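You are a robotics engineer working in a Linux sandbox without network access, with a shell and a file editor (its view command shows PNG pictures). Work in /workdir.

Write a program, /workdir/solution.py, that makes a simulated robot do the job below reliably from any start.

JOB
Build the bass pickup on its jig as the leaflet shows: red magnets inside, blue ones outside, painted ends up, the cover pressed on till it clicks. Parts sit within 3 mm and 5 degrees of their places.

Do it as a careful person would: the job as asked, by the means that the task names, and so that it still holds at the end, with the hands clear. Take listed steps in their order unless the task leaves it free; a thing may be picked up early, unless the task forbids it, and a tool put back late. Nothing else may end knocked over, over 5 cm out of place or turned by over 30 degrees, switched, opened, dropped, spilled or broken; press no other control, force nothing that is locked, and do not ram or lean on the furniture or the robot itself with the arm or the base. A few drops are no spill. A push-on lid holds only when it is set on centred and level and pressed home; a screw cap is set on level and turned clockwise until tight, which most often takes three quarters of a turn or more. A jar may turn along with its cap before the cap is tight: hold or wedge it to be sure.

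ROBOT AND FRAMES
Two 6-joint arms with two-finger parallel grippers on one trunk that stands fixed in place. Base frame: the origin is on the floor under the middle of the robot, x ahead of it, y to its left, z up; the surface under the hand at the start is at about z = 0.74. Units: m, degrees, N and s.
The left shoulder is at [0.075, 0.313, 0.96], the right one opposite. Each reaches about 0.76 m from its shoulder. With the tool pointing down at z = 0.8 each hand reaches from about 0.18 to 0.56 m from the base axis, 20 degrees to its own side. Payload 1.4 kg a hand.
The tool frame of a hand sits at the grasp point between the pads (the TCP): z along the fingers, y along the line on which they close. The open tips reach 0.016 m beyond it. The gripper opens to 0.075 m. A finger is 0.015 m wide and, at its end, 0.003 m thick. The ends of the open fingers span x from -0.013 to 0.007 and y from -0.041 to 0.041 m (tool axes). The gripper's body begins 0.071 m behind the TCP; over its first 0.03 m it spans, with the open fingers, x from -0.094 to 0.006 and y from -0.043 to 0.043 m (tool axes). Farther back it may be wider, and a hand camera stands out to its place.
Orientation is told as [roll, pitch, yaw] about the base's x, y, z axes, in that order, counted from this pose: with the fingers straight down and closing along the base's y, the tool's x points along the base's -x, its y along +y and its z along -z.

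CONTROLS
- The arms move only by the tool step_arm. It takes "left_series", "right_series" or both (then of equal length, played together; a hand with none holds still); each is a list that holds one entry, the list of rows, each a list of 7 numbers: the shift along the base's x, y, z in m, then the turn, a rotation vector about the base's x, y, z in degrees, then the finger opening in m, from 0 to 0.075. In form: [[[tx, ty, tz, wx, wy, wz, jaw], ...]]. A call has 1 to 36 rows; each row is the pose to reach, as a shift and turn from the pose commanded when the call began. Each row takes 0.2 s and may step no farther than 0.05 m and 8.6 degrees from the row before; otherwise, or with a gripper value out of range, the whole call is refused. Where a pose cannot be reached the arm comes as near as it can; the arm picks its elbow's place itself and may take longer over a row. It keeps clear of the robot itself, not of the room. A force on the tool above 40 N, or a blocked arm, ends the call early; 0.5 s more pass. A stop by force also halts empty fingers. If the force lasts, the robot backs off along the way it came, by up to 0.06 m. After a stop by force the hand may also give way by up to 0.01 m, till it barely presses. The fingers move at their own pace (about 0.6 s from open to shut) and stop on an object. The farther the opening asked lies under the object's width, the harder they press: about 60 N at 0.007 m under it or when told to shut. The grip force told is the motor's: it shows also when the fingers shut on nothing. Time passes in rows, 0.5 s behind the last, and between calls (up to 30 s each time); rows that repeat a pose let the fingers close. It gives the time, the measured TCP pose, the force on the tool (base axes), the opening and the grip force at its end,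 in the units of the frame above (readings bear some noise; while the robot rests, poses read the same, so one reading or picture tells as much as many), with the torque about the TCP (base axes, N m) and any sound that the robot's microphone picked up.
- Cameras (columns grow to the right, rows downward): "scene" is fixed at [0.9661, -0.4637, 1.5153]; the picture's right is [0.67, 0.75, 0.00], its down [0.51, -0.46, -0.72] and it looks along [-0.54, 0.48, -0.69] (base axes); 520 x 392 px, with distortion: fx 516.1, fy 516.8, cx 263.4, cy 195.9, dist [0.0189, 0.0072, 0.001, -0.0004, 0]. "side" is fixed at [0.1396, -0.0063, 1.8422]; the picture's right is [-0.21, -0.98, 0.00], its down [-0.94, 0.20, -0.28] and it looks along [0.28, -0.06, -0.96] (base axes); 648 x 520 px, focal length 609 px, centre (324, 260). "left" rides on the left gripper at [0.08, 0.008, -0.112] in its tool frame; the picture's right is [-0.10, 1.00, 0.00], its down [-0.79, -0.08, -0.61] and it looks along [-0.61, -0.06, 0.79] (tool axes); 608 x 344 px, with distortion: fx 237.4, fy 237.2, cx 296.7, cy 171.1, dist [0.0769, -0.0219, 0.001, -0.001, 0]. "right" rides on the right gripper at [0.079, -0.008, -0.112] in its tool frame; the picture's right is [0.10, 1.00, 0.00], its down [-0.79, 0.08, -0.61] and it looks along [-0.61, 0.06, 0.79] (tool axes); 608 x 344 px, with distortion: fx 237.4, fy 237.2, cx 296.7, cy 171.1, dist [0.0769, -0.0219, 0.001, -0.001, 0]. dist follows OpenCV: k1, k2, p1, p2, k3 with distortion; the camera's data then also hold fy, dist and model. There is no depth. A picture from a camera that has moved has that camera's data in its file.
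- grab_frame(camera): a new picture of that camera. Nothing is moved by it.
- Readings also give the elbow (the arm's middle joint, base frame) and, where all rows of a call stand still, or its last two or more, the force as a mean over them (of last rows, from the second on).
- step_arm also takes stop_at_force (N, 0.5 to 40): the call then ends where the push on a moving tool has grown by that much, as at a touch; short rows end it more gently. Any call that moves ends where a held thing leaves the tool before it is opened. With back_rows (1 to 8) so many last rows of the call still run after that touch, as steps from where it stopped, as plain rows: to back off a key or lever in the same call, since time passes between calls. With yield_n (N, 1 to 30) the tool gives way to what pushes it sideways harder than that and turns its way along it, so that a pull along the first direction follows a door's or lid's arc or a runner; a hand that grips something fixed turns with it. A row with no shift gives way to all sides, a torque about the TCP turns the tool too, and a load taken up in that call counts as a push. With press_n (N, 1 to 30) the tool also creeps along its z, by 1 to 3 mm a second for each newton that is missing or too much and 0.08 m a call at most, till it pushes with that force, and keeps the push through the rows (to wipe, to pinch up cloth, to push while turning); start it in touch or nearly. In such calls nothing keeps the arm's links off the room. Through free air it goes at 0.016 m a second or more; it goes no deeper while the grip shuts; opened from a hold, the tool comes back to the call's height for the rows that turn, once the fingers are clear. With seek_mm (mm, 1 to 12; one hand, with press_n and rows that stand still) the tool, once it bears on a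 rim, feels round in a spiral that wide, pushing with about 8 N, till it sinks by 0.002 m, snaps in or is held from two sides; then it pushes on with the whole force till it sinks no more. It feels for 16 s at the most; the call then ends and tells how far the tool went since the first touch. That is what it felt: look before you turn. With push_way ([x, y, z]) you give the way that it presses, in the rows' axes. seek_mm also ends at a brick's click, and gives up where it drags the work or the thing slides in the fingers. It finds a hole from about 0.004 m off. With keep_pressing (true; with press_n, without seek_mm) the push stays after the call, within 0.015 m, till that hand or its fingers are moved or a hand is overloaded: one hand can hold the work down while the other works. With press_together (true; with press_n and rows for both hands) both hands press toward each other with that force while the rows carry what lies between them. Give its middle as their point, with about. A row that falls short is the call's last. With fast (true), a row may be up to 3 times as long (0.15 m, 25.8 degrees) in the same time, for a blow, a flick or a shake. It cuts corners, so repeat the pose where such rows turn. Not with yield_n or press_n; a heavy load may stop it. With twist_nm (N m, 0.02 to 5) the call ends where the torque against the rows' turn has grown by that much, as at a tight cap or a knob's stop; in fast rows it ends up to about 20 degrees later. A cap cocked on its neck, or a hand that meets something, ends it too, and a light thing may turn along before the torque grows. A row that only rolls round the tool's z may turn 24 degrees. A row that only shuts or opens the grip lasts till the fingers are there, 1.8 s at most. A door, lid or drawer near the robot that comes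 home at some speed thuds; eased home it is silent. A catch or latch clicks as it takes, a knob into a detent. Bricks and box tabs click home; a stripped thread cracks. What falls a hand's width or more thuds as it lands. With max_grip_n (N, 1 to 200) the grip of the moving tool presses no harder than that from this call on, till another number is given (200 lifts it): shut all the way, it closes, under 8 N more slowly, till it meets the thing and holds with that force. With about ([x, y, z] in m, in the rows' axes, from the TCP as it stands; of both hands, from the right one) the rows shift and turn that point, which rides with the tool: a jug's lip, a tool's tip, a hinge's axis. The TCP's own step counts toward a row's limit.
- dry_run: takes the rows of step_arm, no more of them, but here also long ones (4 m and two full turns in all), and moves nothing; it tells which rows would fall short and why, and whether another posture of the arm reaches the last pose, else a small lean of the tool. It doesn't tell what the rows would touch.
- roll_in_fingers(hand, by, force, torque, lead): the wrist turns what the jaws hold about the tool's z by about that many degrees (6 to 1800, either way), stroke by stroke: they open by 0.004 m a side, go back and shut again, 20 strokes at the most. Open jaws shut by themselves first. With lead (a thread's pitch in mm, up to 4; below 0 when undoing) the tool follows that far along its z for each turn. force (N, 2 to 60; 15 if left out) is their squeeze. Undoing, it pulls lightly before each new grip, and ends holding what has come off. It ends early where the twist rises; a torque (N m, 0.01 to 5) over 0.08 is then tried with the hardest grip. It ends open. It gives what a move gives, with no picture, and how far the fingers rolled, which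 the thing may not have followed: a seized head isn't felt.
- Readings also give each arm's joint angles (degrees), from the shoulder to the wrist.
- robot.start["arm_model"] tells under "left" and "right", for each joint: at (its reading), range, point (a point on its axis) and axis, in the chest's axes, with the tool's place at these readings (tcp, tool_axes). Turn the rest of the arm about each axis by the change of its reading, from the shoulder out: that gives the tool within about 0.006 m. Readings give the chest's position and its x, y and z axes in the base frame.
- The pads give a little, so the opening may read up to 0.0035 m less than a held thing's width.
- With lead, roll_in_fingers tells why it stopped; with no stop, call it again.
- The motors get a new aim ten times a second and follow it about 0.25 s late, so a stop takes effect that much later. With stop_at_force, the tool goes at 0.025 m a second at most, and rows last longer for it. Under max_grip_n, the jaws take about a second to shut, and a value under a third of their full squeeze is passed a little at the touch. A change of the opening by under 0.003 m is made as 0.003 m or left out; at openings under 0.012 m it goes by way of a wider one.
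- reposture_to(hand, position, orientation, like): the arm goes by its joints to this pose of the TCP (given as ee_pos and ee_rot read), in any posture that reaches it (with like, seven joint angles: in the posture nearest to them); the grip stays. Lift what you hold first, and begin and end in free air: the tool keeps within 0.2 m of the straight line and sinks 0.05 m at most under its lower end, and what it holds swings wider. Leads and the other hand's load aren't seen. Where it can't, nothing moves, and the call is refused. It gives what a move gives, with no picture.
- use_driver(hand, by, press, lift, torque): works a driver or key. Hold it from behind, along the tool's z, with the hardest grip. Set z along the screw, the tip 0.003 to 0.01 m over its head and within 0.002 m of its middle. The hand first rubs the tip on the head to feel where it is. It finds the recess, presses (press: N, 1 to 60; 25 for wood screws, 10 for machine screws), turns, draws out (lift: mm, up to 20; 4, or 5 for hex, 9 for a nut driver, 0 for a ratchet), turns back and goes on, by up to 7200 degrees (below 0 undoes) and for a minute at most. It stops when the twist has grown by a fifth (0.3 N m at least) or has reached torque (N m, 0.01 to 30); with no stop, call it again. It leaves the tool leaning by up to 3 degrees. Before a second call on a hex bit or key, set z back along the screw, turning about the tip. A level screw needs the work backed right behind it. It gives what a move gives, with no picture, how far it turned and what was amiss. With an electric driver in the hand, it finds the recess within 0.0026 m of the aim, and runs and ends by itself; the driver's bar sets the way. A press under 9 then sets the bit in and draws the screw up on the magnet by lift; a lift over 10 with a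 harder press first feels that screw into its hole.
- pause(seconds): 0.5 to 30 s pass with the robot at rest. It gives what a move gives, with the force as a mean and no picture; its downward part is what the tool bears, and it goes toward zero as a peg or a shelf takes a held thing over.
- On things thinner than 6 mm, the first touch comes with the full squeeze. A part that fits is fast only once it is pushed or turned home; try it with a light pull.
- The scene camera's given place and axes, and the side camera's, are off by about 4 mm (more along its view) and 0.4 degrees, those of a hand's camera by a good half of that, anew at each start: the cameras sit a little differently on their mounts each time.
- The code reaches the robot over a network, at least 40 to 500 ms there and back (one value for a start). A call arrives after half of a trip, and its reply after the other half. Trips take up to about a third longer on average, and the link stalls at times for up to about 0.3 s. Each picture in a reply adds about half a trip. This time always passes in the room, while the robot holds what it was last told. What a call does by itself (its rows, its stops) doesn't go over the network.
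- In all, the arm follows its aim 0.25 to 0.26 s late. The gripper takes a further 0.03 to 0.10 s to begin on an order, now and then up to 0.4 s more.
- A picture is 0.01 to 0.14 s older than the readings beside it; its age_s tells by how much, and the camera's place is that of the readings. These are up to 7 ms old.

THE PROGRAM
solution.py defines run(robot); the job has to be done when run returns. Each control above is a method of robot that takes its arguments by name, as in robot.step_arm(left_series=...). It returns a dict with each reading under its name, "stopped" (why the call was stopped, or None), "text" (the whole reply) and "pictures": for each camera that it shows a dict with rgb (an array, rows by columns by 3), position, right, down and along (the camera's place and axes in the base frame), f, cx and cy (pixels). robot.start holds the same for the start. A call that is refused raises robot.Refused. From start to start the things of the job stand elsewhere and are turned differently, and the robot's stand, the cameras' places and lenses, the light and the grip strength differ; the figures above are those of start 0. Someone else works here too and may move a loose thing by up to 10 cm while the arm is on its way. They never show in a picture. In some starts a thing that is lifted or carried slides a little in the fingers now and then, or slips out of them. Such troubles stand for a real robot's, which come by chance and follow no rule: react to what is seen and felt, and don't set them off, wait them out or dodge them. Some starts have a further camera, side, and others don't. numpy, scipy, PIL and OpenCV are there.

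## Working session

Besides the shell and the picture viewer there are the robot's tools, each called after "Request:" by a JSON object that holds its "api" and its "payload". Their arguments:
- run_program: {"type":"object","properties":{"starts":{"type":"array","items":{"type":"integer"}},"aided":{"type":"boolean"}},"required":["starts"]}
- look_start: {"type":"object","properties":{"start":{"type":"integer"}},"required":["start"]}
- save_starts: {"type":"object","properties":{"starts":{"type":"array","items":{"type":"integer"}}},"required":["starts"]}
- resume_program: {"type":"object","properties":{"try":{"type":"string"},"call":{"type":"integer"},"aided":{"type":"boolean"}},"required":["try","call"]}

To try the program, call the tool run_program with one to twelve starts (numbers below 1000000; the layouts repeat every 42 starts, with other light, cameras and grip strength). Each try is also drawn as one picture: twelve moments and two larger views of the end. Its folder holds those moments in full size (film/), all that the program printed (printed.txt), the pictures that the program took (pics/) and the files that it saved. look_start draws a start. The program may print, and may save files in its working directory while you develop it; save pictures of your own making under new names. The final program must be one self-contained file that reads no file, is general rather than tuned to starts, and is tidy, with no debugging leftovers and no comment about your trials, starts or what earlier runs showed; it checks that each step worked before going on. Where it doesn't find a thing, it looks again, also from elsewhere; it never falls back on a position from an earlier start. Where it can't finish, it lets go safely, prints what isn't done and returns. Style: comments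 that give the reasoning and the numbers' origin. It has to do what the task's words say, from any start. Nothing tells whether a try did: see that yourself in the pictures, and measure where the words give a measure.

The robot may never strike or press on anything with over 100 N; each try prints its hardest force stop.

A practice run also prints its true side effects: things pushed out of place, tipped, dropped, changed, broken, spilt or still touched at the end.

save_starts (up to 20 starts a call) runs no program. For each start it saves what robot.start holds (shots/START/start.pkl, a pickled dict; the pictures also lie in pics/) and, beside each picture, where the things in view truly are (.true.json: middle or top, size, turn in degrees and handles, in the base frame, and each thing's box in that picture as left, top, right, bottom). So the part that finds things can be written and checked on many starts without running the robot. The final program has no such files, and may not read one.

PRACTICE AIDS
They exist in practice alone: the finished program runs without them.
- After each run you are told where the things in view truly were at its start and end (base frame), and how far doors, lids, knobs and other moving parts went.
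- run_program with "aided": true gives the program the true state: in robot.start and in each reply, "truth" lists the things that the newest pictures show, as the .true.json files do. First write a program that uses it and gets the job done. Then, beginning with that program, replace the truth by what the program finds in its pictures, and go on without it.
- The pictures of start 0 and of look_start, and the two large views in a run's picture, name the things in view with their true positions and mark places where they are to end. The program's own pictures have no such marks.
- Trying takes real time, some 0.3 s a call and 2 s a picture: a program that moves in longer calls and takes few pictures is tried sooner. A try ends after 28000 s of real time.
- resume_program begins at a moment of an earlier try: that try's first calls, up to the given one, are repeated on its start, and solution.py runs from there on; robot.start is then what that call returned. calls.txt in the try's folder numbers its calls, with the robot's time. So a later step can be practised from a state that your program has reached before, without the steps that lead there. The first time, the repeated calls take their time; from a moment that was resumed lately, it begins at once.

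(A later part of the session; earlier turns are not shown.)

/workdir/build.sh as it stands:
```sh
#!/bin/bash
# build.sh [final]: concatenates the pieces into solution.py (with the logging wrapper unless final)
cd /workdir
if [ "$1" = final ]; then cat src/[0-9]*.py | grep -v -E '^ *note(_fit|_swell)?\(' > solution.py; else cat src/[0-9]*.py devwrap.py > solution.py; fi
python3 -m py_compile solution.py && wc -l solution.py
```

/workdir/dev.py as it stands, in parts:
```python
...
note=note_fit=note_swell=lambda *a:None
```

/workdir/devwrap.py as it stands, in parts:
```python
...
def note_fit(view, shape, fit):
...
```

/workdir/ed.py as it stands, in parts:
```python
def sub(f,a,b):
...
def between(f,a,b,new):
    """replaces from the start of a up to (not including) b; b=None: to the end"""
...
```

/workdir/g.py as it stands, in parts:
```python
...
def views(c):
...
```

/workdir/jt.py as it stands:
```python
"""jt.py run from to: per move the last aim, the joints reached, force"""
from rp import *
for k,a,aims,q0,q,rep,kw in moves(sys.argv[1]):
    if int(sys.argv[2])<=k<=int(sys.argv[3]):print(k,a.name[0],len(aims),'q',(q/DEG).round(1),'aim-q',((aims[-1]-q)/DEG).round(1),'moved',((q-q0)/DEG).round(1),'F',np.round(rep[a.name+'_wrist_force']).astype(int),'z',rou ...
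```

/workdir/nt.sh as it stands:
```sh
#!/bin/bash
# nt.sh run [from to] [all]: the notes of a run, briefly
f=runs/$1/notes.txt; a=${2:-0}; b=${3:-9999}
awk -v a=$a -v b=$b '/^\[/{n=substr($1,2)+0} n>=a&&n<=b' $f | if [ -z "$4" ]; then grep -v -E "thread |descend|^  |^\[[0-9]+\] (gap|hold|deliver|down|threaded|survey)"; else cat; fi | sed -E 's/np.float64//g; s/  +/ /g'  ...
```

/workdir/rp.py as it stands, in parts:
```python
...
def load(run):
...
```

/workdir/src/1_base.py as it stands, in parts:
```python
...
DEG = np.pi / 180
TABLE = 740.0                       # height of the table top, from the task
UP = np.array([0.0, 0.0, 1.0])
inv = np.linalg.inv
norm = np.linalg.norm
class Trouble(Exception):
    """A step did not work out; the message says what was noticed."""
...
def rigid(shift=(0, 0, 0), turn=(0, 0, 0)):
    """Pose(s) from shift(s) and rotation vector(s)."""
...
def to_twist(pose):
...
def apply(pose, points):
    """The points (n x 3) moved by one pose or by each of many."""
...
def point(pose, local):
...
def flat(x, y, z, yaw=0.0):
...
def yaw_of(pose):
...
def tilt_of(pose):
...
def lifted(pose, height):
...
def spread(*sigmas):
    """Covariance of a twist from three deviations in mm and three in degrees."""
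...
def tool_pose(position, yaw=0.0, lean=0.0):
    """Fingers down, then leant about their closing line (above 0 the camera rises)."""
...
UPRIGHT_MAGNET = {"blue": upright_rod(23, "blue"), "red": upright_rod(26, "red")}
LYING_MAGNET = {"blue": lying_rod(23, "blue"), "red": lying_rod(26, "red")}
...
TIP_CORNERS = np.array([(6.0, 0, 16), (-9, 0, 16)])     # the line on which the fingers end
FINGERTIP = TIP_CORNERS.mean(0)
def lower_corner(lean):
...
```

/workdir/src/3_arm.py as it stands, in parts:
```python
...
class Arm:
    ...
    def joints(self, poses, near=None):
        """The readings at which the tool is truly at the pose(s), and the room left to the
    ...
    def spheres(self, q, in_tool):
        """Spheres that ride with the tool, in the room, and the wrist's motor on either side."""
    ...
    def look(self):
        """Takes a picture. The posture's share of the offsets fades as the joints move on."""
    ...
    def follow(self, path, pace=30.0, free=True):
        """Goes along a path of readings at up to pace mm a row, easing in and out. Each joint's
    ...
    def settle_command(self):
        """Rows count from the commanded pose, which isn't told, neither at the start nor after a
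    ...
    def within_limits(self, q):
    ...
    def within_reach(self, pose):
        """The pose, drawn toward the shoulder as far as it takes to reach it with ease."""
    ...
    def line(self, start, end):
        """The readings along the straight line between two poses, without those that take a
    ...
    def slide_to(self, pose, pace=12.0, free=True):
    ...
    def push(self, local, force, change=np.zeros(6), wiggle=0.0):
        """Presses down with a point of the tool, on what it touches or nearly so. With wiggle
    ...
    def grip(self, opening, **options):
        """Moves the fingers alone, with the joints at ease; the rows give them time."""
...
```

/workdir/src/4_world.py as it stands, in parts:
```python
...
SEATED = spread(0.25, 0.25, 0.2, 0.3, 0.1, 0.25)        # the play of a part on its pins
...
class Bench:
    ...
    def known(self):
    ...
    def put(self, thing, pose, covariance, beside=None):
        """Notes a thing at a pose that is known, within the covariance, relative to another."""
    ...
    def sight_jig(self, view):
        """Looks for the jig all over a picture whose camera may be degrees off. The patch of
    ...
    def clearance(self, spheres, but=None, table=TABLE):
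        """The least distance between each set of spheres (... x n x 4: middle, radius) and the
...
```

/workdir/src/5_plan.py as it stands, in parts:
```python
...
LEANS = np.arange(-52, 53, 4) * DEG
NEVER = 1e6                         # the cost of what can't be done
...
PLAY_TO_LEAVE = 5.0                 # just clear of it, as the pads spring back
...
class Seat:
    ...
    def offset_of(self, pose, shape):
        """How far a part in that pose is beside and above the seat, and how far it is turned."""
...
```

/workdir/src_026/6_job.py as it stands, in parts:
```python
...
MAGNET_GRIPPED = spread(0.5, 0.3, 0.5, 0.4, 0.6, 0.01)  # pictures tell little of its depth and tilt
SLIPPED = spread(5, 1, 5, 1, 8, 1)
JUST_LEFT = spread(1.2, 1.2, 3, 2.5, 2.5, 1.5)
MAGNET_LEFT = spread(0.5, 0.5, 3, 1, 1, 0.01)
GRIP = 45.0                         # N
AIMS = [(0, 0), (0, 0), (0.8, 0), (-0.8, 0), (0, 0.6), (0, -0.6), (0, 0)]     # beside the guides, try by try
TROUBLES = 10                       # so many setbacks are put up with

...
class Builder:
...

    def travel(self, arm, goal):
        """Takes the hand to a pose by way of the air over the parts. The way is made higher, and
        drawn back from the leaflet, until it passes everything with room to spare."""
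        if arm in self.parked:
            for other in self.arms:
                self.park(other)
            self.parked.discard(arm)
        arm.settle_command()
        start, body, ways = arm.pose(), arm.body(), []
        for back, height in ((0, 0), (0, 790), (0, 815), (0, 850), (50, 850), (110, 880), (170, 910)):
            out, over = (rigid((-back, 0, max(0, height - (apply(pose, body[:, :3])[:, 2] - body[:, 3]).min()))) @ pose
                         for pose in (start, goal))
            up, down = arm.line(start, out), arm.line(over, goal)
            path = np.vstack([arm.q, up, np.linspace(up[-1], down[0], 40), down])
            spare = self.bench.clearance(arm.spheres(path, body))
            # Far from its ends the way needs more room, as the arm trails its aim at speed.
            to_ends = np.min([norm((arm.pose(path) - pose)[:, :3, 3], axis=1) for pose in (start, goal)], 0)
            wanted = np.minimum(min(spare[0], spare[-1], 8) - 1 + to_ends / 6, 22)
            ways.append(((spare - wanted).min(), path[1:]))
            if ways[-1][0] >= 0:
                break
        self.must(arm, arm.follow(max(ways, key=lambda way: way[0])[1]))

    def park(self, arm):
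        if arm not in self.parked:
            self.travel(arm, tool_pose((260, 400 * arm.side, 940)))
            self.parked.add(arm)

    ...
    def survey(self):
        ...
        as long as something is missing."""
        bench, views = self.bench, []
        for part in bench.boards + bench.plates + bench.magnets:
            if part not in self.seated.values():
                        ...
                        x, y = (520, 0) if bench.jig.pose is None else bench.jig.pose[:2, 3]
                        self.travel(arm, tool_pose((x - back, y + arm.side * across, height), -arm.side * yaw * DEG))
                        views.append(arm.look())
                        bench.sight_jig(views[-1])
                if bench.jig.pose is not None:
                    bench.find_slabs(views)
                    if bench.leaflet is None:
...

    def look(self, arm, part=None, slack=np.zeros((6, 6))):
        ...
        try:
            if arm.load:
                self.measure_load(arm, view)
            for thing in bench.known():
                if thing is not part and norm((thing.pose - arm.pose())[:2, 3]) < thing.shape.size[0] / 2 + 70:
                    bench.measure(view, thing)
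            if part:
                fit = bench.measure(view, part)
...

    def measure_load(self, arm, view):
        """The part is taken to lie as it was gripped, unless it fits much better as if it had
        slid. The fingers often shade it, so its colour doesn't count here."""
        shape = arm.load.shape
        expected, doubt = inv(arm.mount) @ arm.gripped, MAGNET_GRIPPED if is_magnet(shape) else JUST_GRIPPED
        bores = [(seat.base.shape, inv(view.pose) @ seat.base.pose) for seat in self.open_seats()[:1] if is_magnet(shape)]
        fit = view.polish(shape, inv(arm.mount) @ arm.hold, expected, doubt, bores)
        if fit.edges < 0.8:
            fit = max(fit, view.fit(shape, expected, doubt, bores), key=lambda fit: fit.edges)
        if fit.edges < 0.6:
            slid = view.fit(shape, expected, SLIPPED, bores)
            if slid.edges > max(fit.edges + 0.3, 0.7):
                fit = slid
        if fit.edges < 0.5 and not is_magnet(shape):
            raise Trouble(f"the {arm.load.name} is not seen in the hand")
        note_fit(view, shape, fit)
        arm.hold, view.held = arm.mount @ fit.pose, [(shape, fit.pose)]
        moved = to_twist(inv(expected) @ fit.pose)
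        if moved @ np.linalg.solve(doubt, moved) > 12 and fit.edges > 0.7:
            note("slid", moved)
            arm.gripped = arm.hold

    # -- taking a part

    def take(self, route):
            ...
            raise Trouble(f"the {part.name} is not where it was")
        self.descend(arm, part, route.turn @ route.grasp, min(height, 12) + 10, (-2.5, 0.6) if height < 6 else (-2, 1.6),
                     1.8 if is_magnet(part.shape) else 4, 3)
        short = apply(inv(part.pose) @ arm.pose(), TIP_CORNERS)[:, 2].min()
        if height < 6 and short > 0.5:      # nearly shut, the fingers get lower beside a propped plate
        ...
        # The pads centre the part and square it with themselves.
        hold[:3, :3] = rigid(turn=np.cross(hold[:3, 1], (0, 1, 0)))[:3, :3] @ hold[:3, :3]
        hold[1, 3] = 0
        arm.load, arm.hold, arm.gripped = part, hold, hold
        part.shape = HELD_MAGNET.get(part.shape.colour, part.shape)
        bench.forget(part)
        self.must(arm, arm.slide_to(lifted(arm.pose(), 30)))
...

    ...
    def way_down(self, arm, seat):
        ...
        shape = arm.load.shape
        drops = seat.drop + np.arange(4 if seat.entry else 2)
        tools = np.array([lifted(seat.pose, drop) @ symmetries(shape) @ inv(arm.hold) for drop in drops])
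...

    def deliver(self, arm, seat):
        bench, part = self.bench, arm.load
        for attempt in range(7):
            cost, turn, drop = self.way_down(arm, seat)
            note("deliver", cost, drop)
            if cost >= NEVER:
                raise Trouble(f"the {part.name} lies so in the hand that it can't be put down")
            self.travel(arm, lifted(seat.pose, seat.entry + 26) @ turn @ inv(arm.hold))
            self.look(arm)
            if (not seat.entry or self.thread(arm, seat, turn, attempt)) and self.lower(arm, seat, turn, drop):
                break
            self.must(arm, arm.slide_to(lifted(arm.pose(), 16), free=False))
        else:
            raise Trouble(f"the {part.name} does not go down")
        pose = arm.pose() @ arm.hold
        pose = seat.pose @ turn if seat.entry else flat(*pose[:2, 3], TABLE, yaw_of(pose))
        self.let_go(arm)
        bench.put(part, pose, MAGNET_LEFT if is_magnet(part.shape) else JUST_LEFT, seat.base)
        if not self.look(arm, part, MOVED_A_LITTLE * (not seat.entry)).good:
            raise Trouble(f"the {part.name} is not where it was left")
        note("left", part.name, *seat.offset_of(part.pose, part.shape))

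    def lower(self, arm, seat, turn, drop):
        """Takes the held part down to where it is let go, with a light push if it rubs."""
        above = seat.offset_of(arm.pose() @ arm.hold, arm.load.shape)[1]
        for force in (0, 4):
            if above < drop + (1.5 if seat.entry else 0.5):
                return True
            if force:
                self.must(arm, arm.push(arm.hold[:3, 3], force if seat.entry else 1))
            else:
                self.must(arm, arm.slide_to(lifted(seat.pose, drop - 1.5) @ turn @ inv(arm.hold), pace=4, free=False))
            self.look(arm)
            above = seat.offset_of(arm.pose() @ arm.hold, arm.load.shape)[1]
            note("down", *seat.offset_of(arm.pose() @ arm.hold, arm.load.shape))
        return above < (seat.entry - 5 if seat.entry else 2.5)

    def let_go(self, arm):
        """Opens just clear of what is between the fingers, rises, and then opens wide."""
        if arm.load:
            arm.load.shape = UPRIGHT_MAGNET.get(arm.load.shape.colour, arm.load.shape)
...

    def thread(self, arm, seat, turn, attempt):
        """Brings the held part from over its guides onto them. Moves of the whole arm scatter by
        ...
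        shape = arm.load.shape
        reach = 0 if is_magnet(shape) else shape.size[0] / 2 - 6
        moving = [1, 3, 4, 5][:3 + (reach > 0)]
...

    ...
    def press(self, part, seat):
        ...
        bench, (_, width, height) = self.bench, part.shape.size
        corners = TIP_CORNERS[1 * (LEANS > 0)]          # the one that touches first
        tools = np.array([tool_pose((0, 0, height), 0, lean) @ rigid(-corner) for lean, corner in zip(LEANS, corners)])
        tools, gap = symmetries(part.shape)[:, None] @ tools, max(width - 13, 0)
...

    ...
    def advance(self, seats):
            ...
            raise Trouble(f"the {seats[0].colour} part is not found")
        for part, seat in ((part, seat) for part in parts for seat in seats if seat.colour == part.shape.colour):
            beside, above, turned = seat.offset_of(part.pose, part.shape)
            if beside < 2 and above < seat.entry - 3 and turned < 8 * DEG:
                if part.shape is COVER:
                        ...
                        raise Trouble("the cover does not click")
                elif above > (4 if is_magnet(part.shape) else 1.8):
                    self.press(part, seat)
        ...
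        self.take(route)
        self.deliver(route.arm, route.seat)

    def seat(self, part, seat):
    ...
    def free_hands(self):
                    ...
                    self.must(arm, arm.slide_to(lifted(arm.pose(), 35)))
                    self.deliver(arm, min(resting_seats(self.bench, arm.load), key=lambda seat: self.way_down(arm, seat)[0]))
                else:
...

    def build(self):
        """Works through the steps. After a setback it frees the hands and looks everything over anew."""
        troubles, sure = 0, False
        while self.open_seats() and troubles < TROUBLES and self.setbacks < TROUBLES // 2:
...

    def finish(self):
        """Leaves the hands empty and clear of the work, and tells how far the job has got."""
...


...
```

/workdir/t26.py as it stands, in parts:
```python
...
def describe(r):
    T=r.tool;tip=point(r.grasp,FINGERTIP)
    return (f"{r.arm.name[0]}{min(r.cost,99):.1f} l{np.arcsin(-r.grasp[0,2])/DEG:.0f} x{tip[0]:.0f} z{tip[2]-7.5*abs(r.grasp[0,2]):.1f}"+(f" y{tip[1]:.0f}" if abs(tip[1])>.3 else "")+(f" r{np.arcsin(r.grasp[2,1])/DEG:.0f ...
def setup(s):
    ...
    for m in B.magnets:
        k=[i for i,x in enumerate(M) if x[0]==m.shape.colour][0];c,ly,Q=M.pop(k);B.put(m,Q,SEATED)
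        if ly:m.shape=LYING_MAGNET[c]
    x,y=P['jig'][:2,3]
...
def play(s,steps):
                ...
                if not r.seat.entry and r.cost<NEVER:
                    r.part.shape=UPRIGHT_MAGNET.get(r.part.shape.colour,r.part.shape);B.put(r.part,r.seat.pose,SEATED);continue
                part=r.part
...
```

```bash
cd /workdir && cat > e2.py <<'E'
from ed import *
sub('6','''SLIPPED = spread(5, 1, 5, 1, 8, 1)
''','''SLIPPED = spread(5, 1, 5, 1, 8, 1)
MAGNET_SLIPPED = spread(1.5, 0.3, 5, 0.4, 6, 0.01)
''')
sub('6','TROUBLES = 10                       # so many setbacks are put up with','SETBACKS = 7                        # so many are put up with for one part\nROUNDS = 90                         # four times what the job takes without any')
between('6','    def travel(','    def park(','''    def travel(self, arm, goal):
        """Takes the hand to a pose by way of the air over the parts. The way is made higher, and
        drawn back from the leaflet, until it passes everything with room to spare."""
        if arm in self.parked:
            for other in self.arms:
                self.park(other)
            self.parked.discard(arm)
            arm.command_known = False
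        arm.settle_command()
        start, body, ways = arm.pose(), arm.body(), []
        if arm.joints(goal)[1] < -3:
            raise Trouble(f"the {arm.name} arm does not reach that far")
        for back, height in ((0, 0), (0, 790), (0, 815), (0, 850), (50, 850), (110, 880), (170, 910)):
            out, over = (rigid((-back, 0, max(0, height - (apply(pose, body[:, :3])[:, 2] - body[:, 3]).min()))) @ pose
                         for pose in (start, goal))
            up, down = np.vstack([arm.q, arm.line(start, out)]), np.vstack([arm.line(over, goal), arm.within_limits(arm.joints(goal)[0])])
            path = np.vstack([up, np.linspace(up[-1], down[0], 40), down])
            spare = self.bench.clearance(arm.spheres(path, body))
            # Far from its ends the way needs more room, as the arm trails its aim at speed.
            to_ends = np.min([norm((arm.pose(path) - pose)[:, :3, 3], axis=1) for pose in (start, goal)], 0)
            wanted = np.minimum(min(spare[0], spare[-1], 8) - 1 + to_ends / 6, 22)
            ways.append(((spare - wanted).min(), path[1:]))
            if ways[-1][0] >= 0:
                break
        self.must(arm, arm.follow(max(ways, key=lambda way: way[0])[1]))

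''')
sub('6','''        bench, views = self.bench, []
        for part''','''        bench, views, adrift = self.bench, [], []
        for part''')
sub('6','''                        self.travel(arm, tool_pose((x - back, y + arm.side * across, height), -arm.side * yaw * DEG))
                        views.append(arm.look())
                        bench.sight_jig(views[-1])
                if bench.jig.pose is not None:
''','''                        self.travel(arm, arm.within_reach(tool_pose((x - back, y + arm.side * across, height), -arm.side * yaw * DEG)))
                        views.append(arm.look())
                        if not bench.sight_jig(views[-1]) and bench.jig.pose is None:
                            adrift.append(views[-1])
                if bench.jig.pose is not None:
                    while adrift:
                        bench.sight_jig(adrift.pop())
''')
between('6','''            if arm.load:
                self.measure_load''','''            for thing in bench.known()''','''            if arm.load:
                foot = np.r_[(arm.pose() @ arm.hold)[:3, 3], 0]
                if arm.load.shape.kind == "plate" or bench.clearance(foot[None]) > 15:      # a bore's rim can pass for a magnet's
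                    self.measure_load(arm, view)
                view.held = [(arm.load.shape, inv(arm.mount) @ arm.hold)]
''')
between('6','    def measure_load','    # -- taking a part','''    def measure_load(self, arm, view):
        """The part is taken to lie as it was gripped, unless it fits much better as if it had
        slid. The fingers often shade it, so its colour doesn't count here."""
        shape, expected = arm.load.shape.in_air, inv(arm.mount) @ arm.gripped
        doubt, slipped = (JUST_GRIPPED, SLIPPED) if shape.kind == "plate" else (MAGNET_GRIPPED, MAGNET_SLIPPED)
        if shape.kind == "lying":       # it only goes to the table, and is seen end on
            return
        fit = view.polish(shape, inv(arm.mount) @ arm.hold, expected, doubt, ())
        if fit.edges < 0.8:
            fit = max(fit, view.fit(shape, expected, doubt), key=lambda fit: fit.edges)
        if fit.edges < 0.6:
            slid, top = view.fit(shape, expected, slipped), shape.size[2] * UP
            moved = norm(view.project(point(slid.pose, top)) - view.project(point(fit.pose, top)))
            if slid.edges > max(fit.edges + 0.3, 0.7) and (shape.kind == "plate" or moved > 2):
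                fit = slid
        if fit.edges < 0.5 and shape.kind == "plate":
            raise Trouble(f"the {arm.load.name} is not seen in the hand")
        note_fit(view, shape, fit)
        arm.hold, change = arm.mount @ fit.pose, to_twist(inv(expected) @ fit.pose)
        if change @ np.linalg.solve(doubt, change) > 12 and fit.edges > 0.7:
            note("slid", change)
            arm.gripped = arm.hold

''')
sub('6','''        self.descend(arm, part, route.turn @ route.grasp, min(height, 12) + 10, (-2.5, 0.6) if height < 6 else (-2, 1.6),
                     1.8 if is_magnet(part.shape) else 4, 3)
''','''        low = height < 6 or part.shape.kind == "lying"      # the fingertips go down to what it lies on
        self.descend(arm, part, route.turn @ route.grasp, min(height, 12) + 10, (-2.5, 0.6) if low else (-2, 1.6),
                     {"plate": 4, "upright": 1.8, "lying": 2.5}[part.shape.kind], 3)
''')
sub('6','''        hold[:3, :3] = rigid(turn=np.cross(hold[:3, 1], (0, 1, 0)))[:3, :3] @ hold[:3, :3]
        hold[1, 3] = 0
''','''        hold[:3, :3] = rigid(turn=np.cross(hold[:3, 1], (0, np.sign(hold[1, 1]), 0)))[:3, :3] @ hold[:3, :3]
        hold[1, 3] = 0
''')
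sub('6','''        part.shape = HELD_MAGNET.get(part.shape.colour, part.shape)
''','')
sub('6','drops = seat.drop + np.arange(4 if seat.entry else 2)','drops = seat.drop + np.arange(4)')
between('6','    def deliver(','    def thread(','''    def deliver(self, arm, seat):
        """Brings the held part onto its guides and leaves it there."""
        part = arm.load
        for attempt in range(len(AIMS)):
            cost, turn, drop = self.way_down(arm, seat)
            note("deliver", cost, drop)
            if cost >= NEVER:
                raise Trouble(f"the {part.name} lies so in the hand that it can't go to its seat")
            self.travel(arm, lifted(seat.pose, seat.entry + 26) @ turn @ inv(arm.hold))
            self.look(arm)
            if self.thread(arm, seat, turn, attempt) and self.lower(arm, seat, turn, drop):
                self.leave(arm, seat.pose @ turn, seat.base)
                note("left", part.name, *seat.offset_of(part.pose, part.shape))
                return
            self.must(arm, arm.slide_to(lifted(arm.pose(), 16), free=False))
        raise Trouble(f"the {part.name} does not go down")

    def lower(self, arm, seat, turn, drop):
        """Takes the held part down its guides to where it is let go, with a light push if it rubs."""
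        above = seat.offset_of(arm.pose() @ arm.hold, arm.load.shape)[1]
        for force in (0, 4):
            if above < drop + 1.5:
                return True
            if force:
                self.must(arm, arm.push(arm.hold[:3, 3], force))
            else:
                self.must(arm, arm.slide_to(lifted(seat.pose, drop - 1.5) @ turn @ inv(arm.hold), pace=4, free=False))
            self.look(arm)
            above = seat.offset_of(arm.pose() @ arm.hold, arm.load.shape)[1]
            note("down", *seat.offset_of(arm.pose() @ arm.hold, arm.load.shape))
        return above < seat.entry - 5

    def set_down(self, arm, seats):
        """Puts the held part on the table, at the handiest of the seats. If it lies so in the
        hand that none suits, it goes down as it hangs."""
        (cost, turn, drop), seat = min(((self.way_down(arm, seat), seat) for seat in seats), key=lambda way: way[0][0])
        tool, part = lifted(seat.pose, drop) @ turn @ inv(arm.hold), arm.load
        note("deliver", cost, drop)
        if cost >= NEVER:
            tool, body = arm.within_reach(rigid((seat.pose - arm.pose())[:3, 3]) @ arm.pose()), arm.body()
            tool = lifted(tool, TABLE - (apply(tool, body[:, :3])[:, 2] - body[:, 3]).min())
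        self.travel(arm, lifted(tool, 22))
        self.look(arm)
        self.must(arm, arm.slide_to(lifted(tool, -2), pace=5, free=False))
        self.must(arm, arm.push(FINGERTIP, 1.0))
        pose = arm.pose() @ arm.hold
        note("down", pose[:3, 3], tilt_of(pose) / DEG)
        if part.shape.kind == "lying" and tilt_of(pose) > 60 * DEG:
            pose, part.shape = rigid(point(pose, (part.shape.size[0] / 2, 0, 6))), UPRIGHT_MAGNET[part.shape.colour]
        self.leave(arm, flat(*pose[:2, 3], TABLE, yaw_of(pose)), self.bench.jig, MOVED_A_LITTLE)
        note("left", part.name, part.pose[:3, 3])

    def leave(self, arm, pose, base, slack=np.zeros((6, 6))):
        """Lets go of the held part and makes sure that it is then at that pose."""
        part = arm.load
        self.let_go(arm)
        self.bench.put(part, pose, JUST_LEFT if part.shape.kind == "plate" else MAGNET_LEFT, base)
        if not self.look(arm, part, slack).good:
            raise Trouble(f"the {part.name} is not where it was left")

    def let_go(self, arm):
        """Opens just clear of what is between the fingers, rises, and then opens wide."""
        arm.load = None
        self.must(arm, arm.grip(max(arm.opening, arm.gap + PLAY_TO_LEAVE + 1)))
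        self.must(arm, arm.slide_to(lifted(arm.pose(), 30)))
        self.must(arm, arm.grip(75))

''')
sub('6','reach = 0 if is_magnet(shape) else shape.size[0] / 2 - 6','reach = shape.size[0] / 2 - 6')
sub('6','''        corners = TIP_CORNERS[1 * (LEANS > 0)]          # the one that touches first
''','''        corners = lower_corner(LEANS)
''')
sub('6','elif above > (4 if is_magnet(part.shape) else 1.8):','elif above > (1.8 if part.shape.kind == "plate" else 4):')
sub('6','''        for part, seat in ((part, seat) for part in parts for seat in seats if seat.colour == part.shape.colour):
            beside, above, turned = seat.offset_of(part.pose, part.shape)
            if beside < 2 and above < seat.entry - 3 and turned < 8 * DEG:''','''        for part, seat in ((part, seat) for part in parts for seat in seats if seat.colour == part.shape.colour):
            beside, above, turned = seat.offset_of(part.pose, part.shape)
            if beside < 2 and above < seat.entry - 3 and turned < 8 * DEG and part.shape.kind != "lying":''')
sub('6','''        self.deliver(route.arm, route.seat)
''','''        if route.seat.entry:
            self.deliver(route.arm, route.seat)
        else:
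            self.set_down(route.arm, [route.seat])
''')
sub('6','''                    self.deliver(arm, min(resting_seats(self.bench, arm.load), key=lambda seat: self.way_down(arm, seat)[0]))''',
'''                    self.set_down(arm, table_seats(self.bench, arm.load))''')
between('6','        troubles, sure = 0, False','    def finish','''        sure = False
        for _ in range(ROUNDS):
            if not self.open_seats() or self.setbacks >= SETBACKS:
                return
            try:
                if not sure:
                    self.free_hands()
                    self.survey()
                    sure = True
                self.advance(self.open_seats())
            except Trouble as trouble:
                print("Setback:", trouble)
                note("TROUBLE", trouble)
                self.setbacks, sure = self.setbacks + 1, False

''')
E
python3 e2.py && ./build.sh && cat mk_truth.py | head -40 && python3 - <<'E'
import pickle
T=pickle.load(open('/workdir/truth.pkl','rb'))
print([ (s,[c for c,l,Q in T[s]['magnets'] if l]) for s in range(42) if any(l for c,l,Q in T[s]['magnets'])])
E
```

```text
1855 solution.py
"""truth.pkl: per layout the full poses (tilt direction found by least penetration)"""
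from dev import *
from tab import things
import json
out={}
for s in range(42):
    T=things(s);allt=[t for f in glob.glob(f'shots/{s}/pics/*.true.json') for t in json.load(open(f))['things']]
    J=[]
    for t in allt:
        x,y=np.array(t['centre'][:2])*1000
        d={'pickup jig':(0,0),'plate board':(0,215),'magnet board':(0,-215),'pickup leaflet':(164,0),'red patch lead':(10,509),'yellow patch lead':(10,-509)}.get(t['name'])
        if d:J.append((x-d[0],y-d[1]))
    jx,jy=np.median(J,0);jx=round((jx-20)/50)*50+20;jy=round(jy/50)*50
    P={'jig':flat(jx,jy,740,-np.pi/2),'plate board':flat(jx,jy+215,740,-np.pi/2),'magnet board':flat(jx,jy-215,740,-np.pi/2)}
    for t in T:
        if t['name'] in P:P[t['name']]=flat(*np.array(t['centre'][:2])*1000,740,t['yaw']*DEG)
    boxes=[]
    for n,sh in(('jig',JIG),('plate board',PLATE_BOARD),('magnet board',MAGNET_BOARD)):
        boxes.append((P[n],np.array([0,0,sh.size[2]/2]),sh.size/2))
        for x,y,l,w,h in sh.posts:boxes.append((P[n],np.array([x,y,sh.size[2]+h/2]),np.array([l,w,h])/2))
    def sdf(p):
        d=p[:,2]-740
        for Q,c,h in boxes:
            e=np.abs(apply(inv(Q),p)-c)-h;d=np.minimum(d,norm(e.clip(0),axis=1)+e.max(1).clip(max=0))
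        return d
    o=''
    for n,k,sh,H in(('brass baseplate','baseplate',BASEPLATE,15),('copper coil','coil',COIL,14),('top plate','top plate',TOP_PLATE,4),('pickup cover','cover',COVER,21)):
        t=[t for t in T if t['name']==n][0];c=np.array(t['centre'])*1000;tilt=(t.get('tilt') or 0)*DEG;best=None
        g=np.array([(x,y,0) for x in np.linspace(-1,1,40)*(sh.size[0]/2-1.5) for y in np.linspace(-1,1,14)*(sh.size[1]/2-.5)])
        for a in np.arange(0,360,5)*DEG:
            R=rigid(turn=tilt*np.array([np.cos(a),np.sin(a),0]));R=flat(0,0,0,t['yaw']*DEG-yaw_of(R))@R
            Q=rigid(c)@R@rigid((0,0,-H/2));d=sdf(apply(Q,g))
            low=apply(Q,sh.corners())[:,2].min()
            cost=abs(d.min())+abs(low-1000*t['foot_top_z'][0])+np.mean(d.clip(max=0)**2)
            if best is None or cost<best[0]:best=(cost,Q,d.min())
        Q=lifted(best[1],-best[2]);P[k]=Q
        if tilt>3*DEG:o+=f" {k} roll{np.arcsin(Q[2,1])/DEG:.0f} pitch{np.arcsin(Q[2,0])/DEG:.0f} ({best[0]:.1f})"
    M=[]
    for t in T:
        if t['name'] in('short magnet','tall magnet'):
[(5, ['blue']), (11, ['blue']), (29, ['blue']), (38, ['blue'])]
```

```bash
cd /workdir && python3 - <<'E'
s=open('t26.py').read()
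s=s.replace("""B.put(m,Q,SEATED)
        if ly:m.shape=LYING_MAGNET[c]""","""B.put(m,Q,SEATED)
        if ly:m.shape=LYING_MAGNET[c];m.pose=flat(*point(Q,(0,0,11.5))[:2],TABLE,np.arctan2(-Q[1,2],-Q[0,2]))""")
s=s.replace("""r.part.shape=UPRIGHT_MAGNET.get(r.part.shape.colour,r.part.shape);B.put(r.part,r.seat.pose,SEATED);continue""",
"""P=r.seat.pose;out[-1]+=f" {P[0,3]:.0f},{P[1,3]:.0f} y{np.arctan2(-P[0,1],P[1,1])/DEG:.0f}"
                    if tilt_of(P)>1:r.part.shape=UPRIGHT_MAGNET[r.part.shape.colour];P=rigid(P[:3,3]);out[-1]+=" STAND"
                    B.put(r.part,P,SEATED);continue""")
s=s.replace("l{np.arcsin(-r.grasp[0,2])/DEG:.0f}","l{np.arcsin(-r.grasp[0,2]*np.sign(r.grasp[1,1]))/DEG:.0f}")
open('t26.py','w').write(s)
E
(timeout 500 python3 t26.py mag 5 11 > v/a.txt &  timeout 500 python3 t26.py mag 29 38 > v/b.txt; wait); cat v/a.txt v/b.txt
```

```text
5 red r0.0 l4 x-0 z15.0 | red r0.0 l4 x-0 z15.0 | blu r0.0 l4 x-0 z12.0 | blu r1.4 l-36 x1 z0.8 REST 332,-42 y135 STAND | blu r0.0 l4 x-0 z12.0
11 blu l1.4 l-36 x1 z0.8 REST 388,-2 y45 STAND | blu l2.0 l32 x-2 z9.2 | red r2.7 l32 x-2 z12.2 | red r4.7 l36 x-3 z12.0 | blu r5.0 l32 x0 z12.0
29 blu r0.0 l4 x-0 z12.0 | red r0.2 l12 x-1 z14.0 | red r0.4 l16 x-1 z13.6 | blu l1.4 l-36 x1 z0.8 REST 332,2 y-135 STAND | blu l0.0 l4 x-0 z12.0
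38 blu r0.0 l4 x-0 z12.0 | red r0.0 l4 x-0 z15.0 | red r0.0 l4 x-0 z15.0 | blu r2.1 l-40 x5 z0.8 REST 332,-22 y135 STAND | blu r0.0 l4 x-0 z12.0
```

```bash
cd /workdir && ./nt.sh 026_start9 191 258 a | grep -v "^ "| cut -c1-110; echo; ./nt.sh 026_start36 205 266 a | cut -c1-110
```

```text
[191] left blue magnet 0.29 -0.59 0.03
[191] route top plate left c6.8 lean-36 x-10 z2.4 yaw-1
[198] descend top plate [-0.10 -1.72 -1.73] -1.73
[199] gap 29.30
[201] hold [ 1.20 0.07 0.12 0.11 -0.47 0.02]
[201] deliver 0.36 3
[205] thread [-0.57 1.86 5.08 0.34 -0.18 -0.17] [ 0.00 0.66 0.00 -0.23 -0.44 0.39]
[207] thread [-0.16 1.15 4.52 0.33 -0.32 -0.12] [ 0.00 0.57 0.00 -0.23 -0.22 0.24]
[209] thread [-0.12 1.04 4.18 0.49 -0.21 -0.22] [ 0.00 0.53 0.00 -0.23 -0.18 0.34]
[211] thread [ 0.68 1.55 5.17 0.26 -0.61 -0.25] [ 0.00 0.60 0.00 -0.06 -0.05 0.32]
[213] thread [-0.98 -0.13 2.09 0.04 -0.15 -0.21] [ 0.00 0.35 0.00 -0.45 -0.23 0.36]
[215] thread [-2.41 -1.23 -2.83 -0.82 -0.18 0.18] [ 0.00 0.14 0.00 -0.68 -0.48 -0.00]
[216] deliver 0.18 3
[220] thread [ 1.66 1.70 7.88 0.45 -0.46 0.23] [ 0.00 0.85 0.00 0.02 0.12 -0.35]
[222] thread [ 1.24 1.79 6.94 0.46 -0.37 0.22] [ 0.00 0.76 0.00 0.02 0.01 -0.29]
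[224] thread [-0.14 -0.09 -1.15 -0.24 0.16 0.25] [ 0.00 0.01 0.00 -0.01 -0.05 -0.29]
[226] thread [-3.51 -0.92 -8.80 -0.03 -0.74 -0.00] [ 0.00 0.19 0.00 -0.85 -0.80 0.34]
[227] deliver 0.88 3
[231] thread [ 2.09 -0.70 2.46 0.41 0.14 -0.50] [ 0.00 0.22 0.00 -0.01 0.73 0.31]
[233] thread [ 1.57 -0.37 2.14 0.43 0.35 -0.41] [ 0.00 0.21 0.00 -0.02 0.53 0.29]
[235] thread [ 1.69 2.42 5.62 0.83 0.25 -0.23] [0.00 0.58 0.00 0.27 0.11 0.24]
[237] thread [ 0.90 1.37 5.17 0.73 0.38 -0.26] [ 0.00 0.58 0.00 -0.04 0.07 0.30]
[239] thread [ 0.59 -0.28 -0.40 0.08 0.74 -0.20] [ 0.00 -0.02 0.00 0.03 0.22 0.16]
[241] thread [-4.41 -0.95 -9.12 -0.21 -0.06 0.06] [ 0.00 0.23 0.00 -1.00 -1.03 0.35]
[242] deliver 0.89 3
[246] thread [ 0.07 0.17 1.22 0.18 0.35 -0.09] [ 0.00 0.19 0.00 -0.10 0.00 0.10]
[248] thread [ 0.06 -0.49 -0.77 0.04 0.15 -0.18] [ 0.00 -0.00 0.00 -0.10 0.11 0.17]
[250] thread [-1.52 -0.97 -6.76 -0.19 0.03 -0.11] [ 0.00 0.09 0.00 -0.49 -0.25 0.24]
[250] threaded
[252] down 1.50 5.03 0.01
[254] down 2.20 5.04 0.01
[258] left top plate 0.77 -1.65 0.02
[258] route cover right c0.6 lean-16 x-10 z12.1 yaw90

[205] left blue magnet 0.16 0.77 0.03
[205] route top plate left c2.8 lean-20 x-10 z0.6 yaw-0
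[212] descend top plate [-0.16 -0.41 -1.15] -0.40
[213] gap 29.30
[215] hold [ 0.61 0.04 0.57 0.42 -0.15 0.16]
[215] deliver 1.02 3
[219] thread [ 0.23 -0.27 -0.51 -0.21 -0.23 -0.04] [ 0.00 -0.00 0.00 -0.02 0.11 0.02]
[221] thread [ 0.27 -0.09 -0.38 -0.25 -0.25 -0.07] [0.00 0.01 0.00 0.01 0.09 0.05]
[223] thread [-1.98 -0.73 -7.75 -0.97 0.65 -0.08] [ 0.00 0.04 0.00 -0.42 -0.40 0.17]
[225] thread [-2.62 -0.37 -8.40 -1.38 -0.11 0.45] [ 0.00 0.05 0.00 -0.38 -0.67 -0.34]
[226] deliver 0.97 3
[230] thread [-0.15 -1.54 0.99 -0.21 0.46 -0.21] [ 0.00 0.18 0.00 -0.44 0.22 0.18]
[232] thread [ 1.75 0.14 -0.04 0.01 0.15 -0.25] [0.00 0.01 0.00 0.21 0.46 0.18]
[234] thread [ 1.91 -0.09 -1.09 -0.12 -0.08 -0.17] [ 0.00 -0.04 0.00 0.23 0.53 0.08]
[236] thread [-3.04 -0.61 -8.18 -0.68 0.21 0.18] [ 0.00 0.06 0.00 -0.51 -0.71 -0.05]
[237] deliver 0.96 3
[241] thread [-0.78 -1.57 1.70 -0.28 0.50 -0.17] [ 0.00 0.27 0.00 -0.58 0.05 0.18]
[243] thread [ 0.22 -0.84 -0.05 -0.05 0.33 -0.17] [ 0.00 0.05 0.00 -0.18 0.20 0.14]
[245] thread [ 0.98 -1.00 -1.41 -0.40 -0.05 -0.07] [ 0.00 -0.02 0.00 -0.06 0.42 0.00]
[247] thread [-2.70 -0.70 -8.02 -0.43 1.23 0.11] [ 0.00 0.06 0.00 -0.49 -0.60 -0.00]
[248] deliver 0.63 3
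[252] thread [-0.26 -0.49 2.22 0.16 0.12 -0.25] [ 0.00 0.32 0.00 -0.36 0.02 0.26]
[254] thread [ 0.17 0.42 2.29 0.40 -0.10 -0.20] [ 0.00 0.32 0.00 -0.13 -0.01 0.21]
[256] thread [ 0.24 0.98 3.34 0.48 -0.08 -0.22] [ 0.00 0.43 0.00 -0.10 -0.08 0.25]
[258] thread [ 0.69 0.04 -2.00 -0.05 -1.23 0.15] [ 0.00 -0.01 0.00 0.12 0.16 -0.19]
[260] thread [-1.75 -0.37 -6.97 -0.71 -1.97 0.21] [ 0.00 0.03 0.00 -0.29 -0.42 -0.14]
[260] threaded
[262] down 0.58 2.80 0.03
[266] left top plate 0.66 -0.38 0.01
[266] route cover left c1.3 lean-20 x-10 z12.6 yaw-80
```

```bash
cd /workdir && ./nt.sh 026_start14 242 303 a | cut -c1-110; echo; ./nt.sh 026_start36 46 109 a | cut -c1-110
```

```text
[242] left top plate 0.64 -0.80 0.02
[242] route cover right c2.0 lean-24 x-18 z13.1 yaw-1
[248] descend cover [-1.79 -0.78 -3.03] -0.80
[252] descend cover [0.24 0.75 1.42] 0.75
[253] gap 36.60
[255] hold [ 0.73 0.05 0.46 0.11 -0.08 -0.21]
[255] deliver 0.00 3
[259] thread [-0.38 1.54 2.52 0.45 0.64 0.16] [ 0.00 0.40 0.00 -0.60 0.05 0.17]
[261] thread [0.12 0.35 0.87 0.04 0.66 0.24] [ 0.00 0.17 0.00 -0.20 0.08 0.25]
[263] thread [0.08 0.38 0.78 0.07 0.72 0.23] [ 0.00 0.16 0.00 -0.20 0.07 0.23]
[265] thread [ 0.04 0.73 -0.96 0.25 0.75 0.23] [ 0.00 0.00 0.00 -0.17 0.09 0.24]
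[267] thread [-0.69 2.96 -4.55 0.74 0.50 0.00] [ 0.00 0.03 0.00 -0.65 0.09 -0.01]
[268] deliver 0.00 3
[272] thread [ 1.39 -2.28 6.31 -0.44 -0.18 0.00] [ 0.00 0.81 0.00 0.03 0.16 -0.02]
[274] thread [ 0.50 -1.34 5.44 -0.30 0.08 -0.00] [ 0.00 0.73 0.00 -0.17 0.01 -0.01]
[276] thread [ 0.60 -1.40 4.62 -0.32 0.10 -0.01] [ 0.00 0.62 0.00 -0.08 0.03 -0.02]
[278] thread [ 0.03 0.89 -1.05 0.49 0.39 -0.02] [ 0.00 0.00 0.00 -0.17 0.09 -0.04]
[280] thread [-0.12 1.02 -1.10 0.60 0.40 -0.28] [ 0.00 0.01 0.00 -0.18 0.05 -0.31]
[282] thread [ 0.01 1.22 -1.39 0.68 0.44 -0.33] [ 0.00 0.00 0.00 -0.20 0.10 -0.38]
[283] deliver 0.00 3
[287] thread [-0.24 -1.23 5.65 -0.02 0.13 -0.15] [ 0.00 0.78 0.00 -0.26 -0.19 -0.13]
[289] thread [-0.31 -1.06 3.56 -0.02 0.15 -0.09] [ 0.00 0.52 0.00 -0.14 -0.19 -0.07]
[291] thread [-0.54 -0.19 2.16 0.06 0.24 -0.10] [ 0.00 0.35 0.00 -0.23 -0.17 -0.08]
[293] thread [-0.45 -0.49 1.81 -0.07 0.19 -0.10] [ 0.00 0.31 0.00 -0.13 -0.17 -0.08]
[295] thread [-0.29 -0.90 1.52 -0.14 0.11 -0.08] [ 0.00 0.26 0.00 -0.01 -0.17 -0.06]
[297] thread [-0.98 1.61 -5.32 0.64 0.38 -0.07] [ 0.00 0.04 0.00 -0.41 -0.12 -0.06]
[297] threaded
[299] down 0.14 2.93 0.00
[303] left cover 0.68 1.38 0.02
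[303] press right 12.00 0.49

[46] left baseplate 0.28 0.32 0.01
[46] route coil right c2.3 lean-20 x-10 z9.6 yaw-9
[53] descend coil [-3.29 -0.77 0.48] -0.74
[54] gap 29.30
[56] hold [ 0.45 0.22 0.76 -0.23 -0.19 0.43]
[56] deliver 0.35 3
[61] thread [-0.19 -2.26 5.44 -0.64 0.15 0.14] [ 0.00 0.68 0.00 -0.11 -0.35 0.22]
[63] thread [-0.23 -2.08 5.87 -0.58 0.08 0.18] [ 0.00 0.73 0.00 -0.18 -0.33 0.26]
[65] thread [ 0.68 -1.62 4.74 -0.51 -0.19 0.25] [ 0.00 0.59 0.00 -0.07 -0.04 0.27]
[67] thread [-0.11 0.21 -1.93 -0.08 -0.35 0.13] [ 0.00 0.00 0.00 -0.07 0.01 0.14]
[69] thread [-0.00 0.12 -2.16 -0.09 -0.29 -0.03] [ 0.00 0.00 0.00 -0.02 0.01 -0.03]
[71] thread [-0.16 0.05 -2.19 -0.01 -0.15 -0.06] [ 0.00 0.00 0.00 -0.02 -0.04 -0.05]
[72] deliver 0.59 3
[76] thread [ 1.34 -0.52 5.42 -0.10 -0.58 0.14] [ 0.00 0.65 0.00 -0.22 0.26 0.10]
[78] thread [ 1.42 -0.67 5.62 -0.24 -0.59 0.14] [ 0.00 0.67 0.00 -0.20 0.26 0.10]
[80] thread [ 0.86 -0.23 4.49 -0.17 -0.42 0.18] [ 0.00 0.56 0.00 -0.26 0.19 0.15]
[82] thread [-0.84 1.44 0.33 0.08 -0.02 0.13] [ 0.00 0.11 0.00 -0.45 0.01 0.14]
[84] thread [-0.25 0.68 0.54 -0.09 -0.13 0.07] [ 0.00 0.13 0.00 -0.25 0.04 0.07]
[86] thread [ 0.00 0.06 0.56 -0.17 -0.28 0.03] [ 0.00 0.12 0.00 -0.10 0.01 0.03]
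[88] thread [-0.26 0.46 -1.16 -0.05 -0.22 0.04] [ 0.00 0.01 0.00 -0.12 0.00 0.04]
[90] thread [-0.51 0.71 -2.00 -0.02 -0.09 -0.07] [ 0.00 0.01 0.00 -0.19 -0.03 -0.07]
[92] thread [-0.50 0.71 -2.04 -0.05 -0.08 -0.09] [ 0.00 0.01 0.00 -0.18 -0.03 -0.08]
[93] deliver 0.70 3
[97] thread [ 0.95 -1.30 6.16 -0.36 -0.23 0.14] [ 0.00 0.74 0.00 -0.18 0.05 0.13]
[99] thread [ 1.12 -1.53 6.39 -0.44 -0.25 0.17] [ 0.00 0.77 0.00 -0.14 0.07 0.17]
[101] thread [ 1.79 -2.40 6.29 -0.64 -0.34 0.20] [0.00 0.74 0.00 0.10 0.11 0.19]
[103] thread [ 0.60 -1.88 3.61 -0.51 -0.11 0.13] [ 0.00 0.46 0.00 0.07 -0.11 0.16]
[105] thread [ 0.46 0.75 -5.76 0.18 -0.11 0.10] [ 0.00 -0.01 0.00 -0.09 0.23 0.07]
[105] threaded
[109] left coil 0.78 -1.41 0.00
[109] route blue magnet right c0.4 lean8 x-1 z12.5 yaw-0
```

```bash
cd /workdir && python3 fc.py 026_start36 3 2.2 221:170,90,420,260 223 225 234 236 247 && python3 jt.py 026_start36 216 237 | cut -c1-150
```

```text
216 l 22 q [ 32.1  65.1  37.3  63.4  74.2 -59.4] aim-q [ 0.3  0.5  0.9 -0.2 -0.8 -0.7] moved [ 19.   26.7 -58.   40.7 -21.3 -68.8] F [2 0 1] z 835
218 l 7 q [ 32.3  66.   42.4  57.6  74.3 -59.4] aim-q [ 0.3  0.5  0.6 -0.6  0.4  0.5] moved [ 0.2  0.9  5.1 -5.8  0.1  0. ] F [ 3 -1  4] z 805
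220 l 4 q [ 32.3  66.2  42.2  57.8  74.2 -59.4] aim-q [-0.   1.4  0.2 -0.3 -0.  -0.1] moved [ 0.   0.2 -0.2  0.2 -0.1  0. ] F [-3  2  3] z 804
222 l 16 q [ 32.2  66.8  42.5  57.3  74.4 -59.3] aim-q [ 0.   1.6  0.3  0.9  0.3 -0.1] moved [-0.1  0.6  0.3 -0.5  0.2  0.1] F [1 0 2] z 796
224 l 16 q [ 32.2  67.1  42.3  57.2  74.5 -59. ] aim-q [-0.1  3.   1.4  0.4  0.5 -0.3] moved [ 0.   0.3 -0.2 -0.1  0.1  0.3] F [ 2 -1 10] z 795
226 l 7 q [ 32.1  65.9  40.2  60.2  74.5 -59. ] aim-q [ 0.  -0.8 -0.9  0.5 -0.1 -0. ] moved [-0.1 -1.2 -2.1  3.   0.   0. ] F [-2  0 -2] z 814
227 l 5 q [ 32.6  64.9  38.2  62.1  75.1 -59.3] aim-q [ 0.3 -1.6  0.5 -0.1  0.6 -0.5] moved [ 0.5 -1.  -2.   1.9  0.6 -0.3] F [ 5 -2  0] z 833
229 l 7 q [ 32.3  65.1  43.6  57.   74.6 -59.1] aim-q [-0.3 -2.1  1.  -1.1 -1.   0.4] moved [-0.3  0.2  5.4 -5.1 -0.5  0.2] F [ 4 -1  0] z 807
231 l 14 q [ 32.3  65.2  43.7  56.4  74.6 -59.2] aim-q [-0.1 -0.2 -0.1 -0.2 -0.1  0. ] moved [ 0.   0.1  0.1 -0.6  0.  -0.1] F [ 2 -2  0] z 806
233 l 4 q [ 32.4  65.4  43.9  56.4  74.6 -59.2] aim-q [-0.1  1.4 -0.2 -0.1 -0.1  0. ] moved [0.1 0.2 0.2 0.  0.  0. ] F [-4  3  1] z 804
235 l 16 q [ 32.4  65.9  44.4  56.   75.2 -59.1] aim-q [-0.1  1.6  0.1  1.   0.3 -0. ] moved [ 0.   0.5  0.5 -0.4  0.6  0.1] F [-3  1  3] z 796
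237 l 6 q [ 32.4  65.3  42.4  58.9  75.2 -59.1] aim-q [-0.  -1.5 -0.7  0.4 -0.1 -0. ] moved [ 0.  -0.6 -2.   2.9  0.   0. ] F [ 0  2 -1] z 810
```

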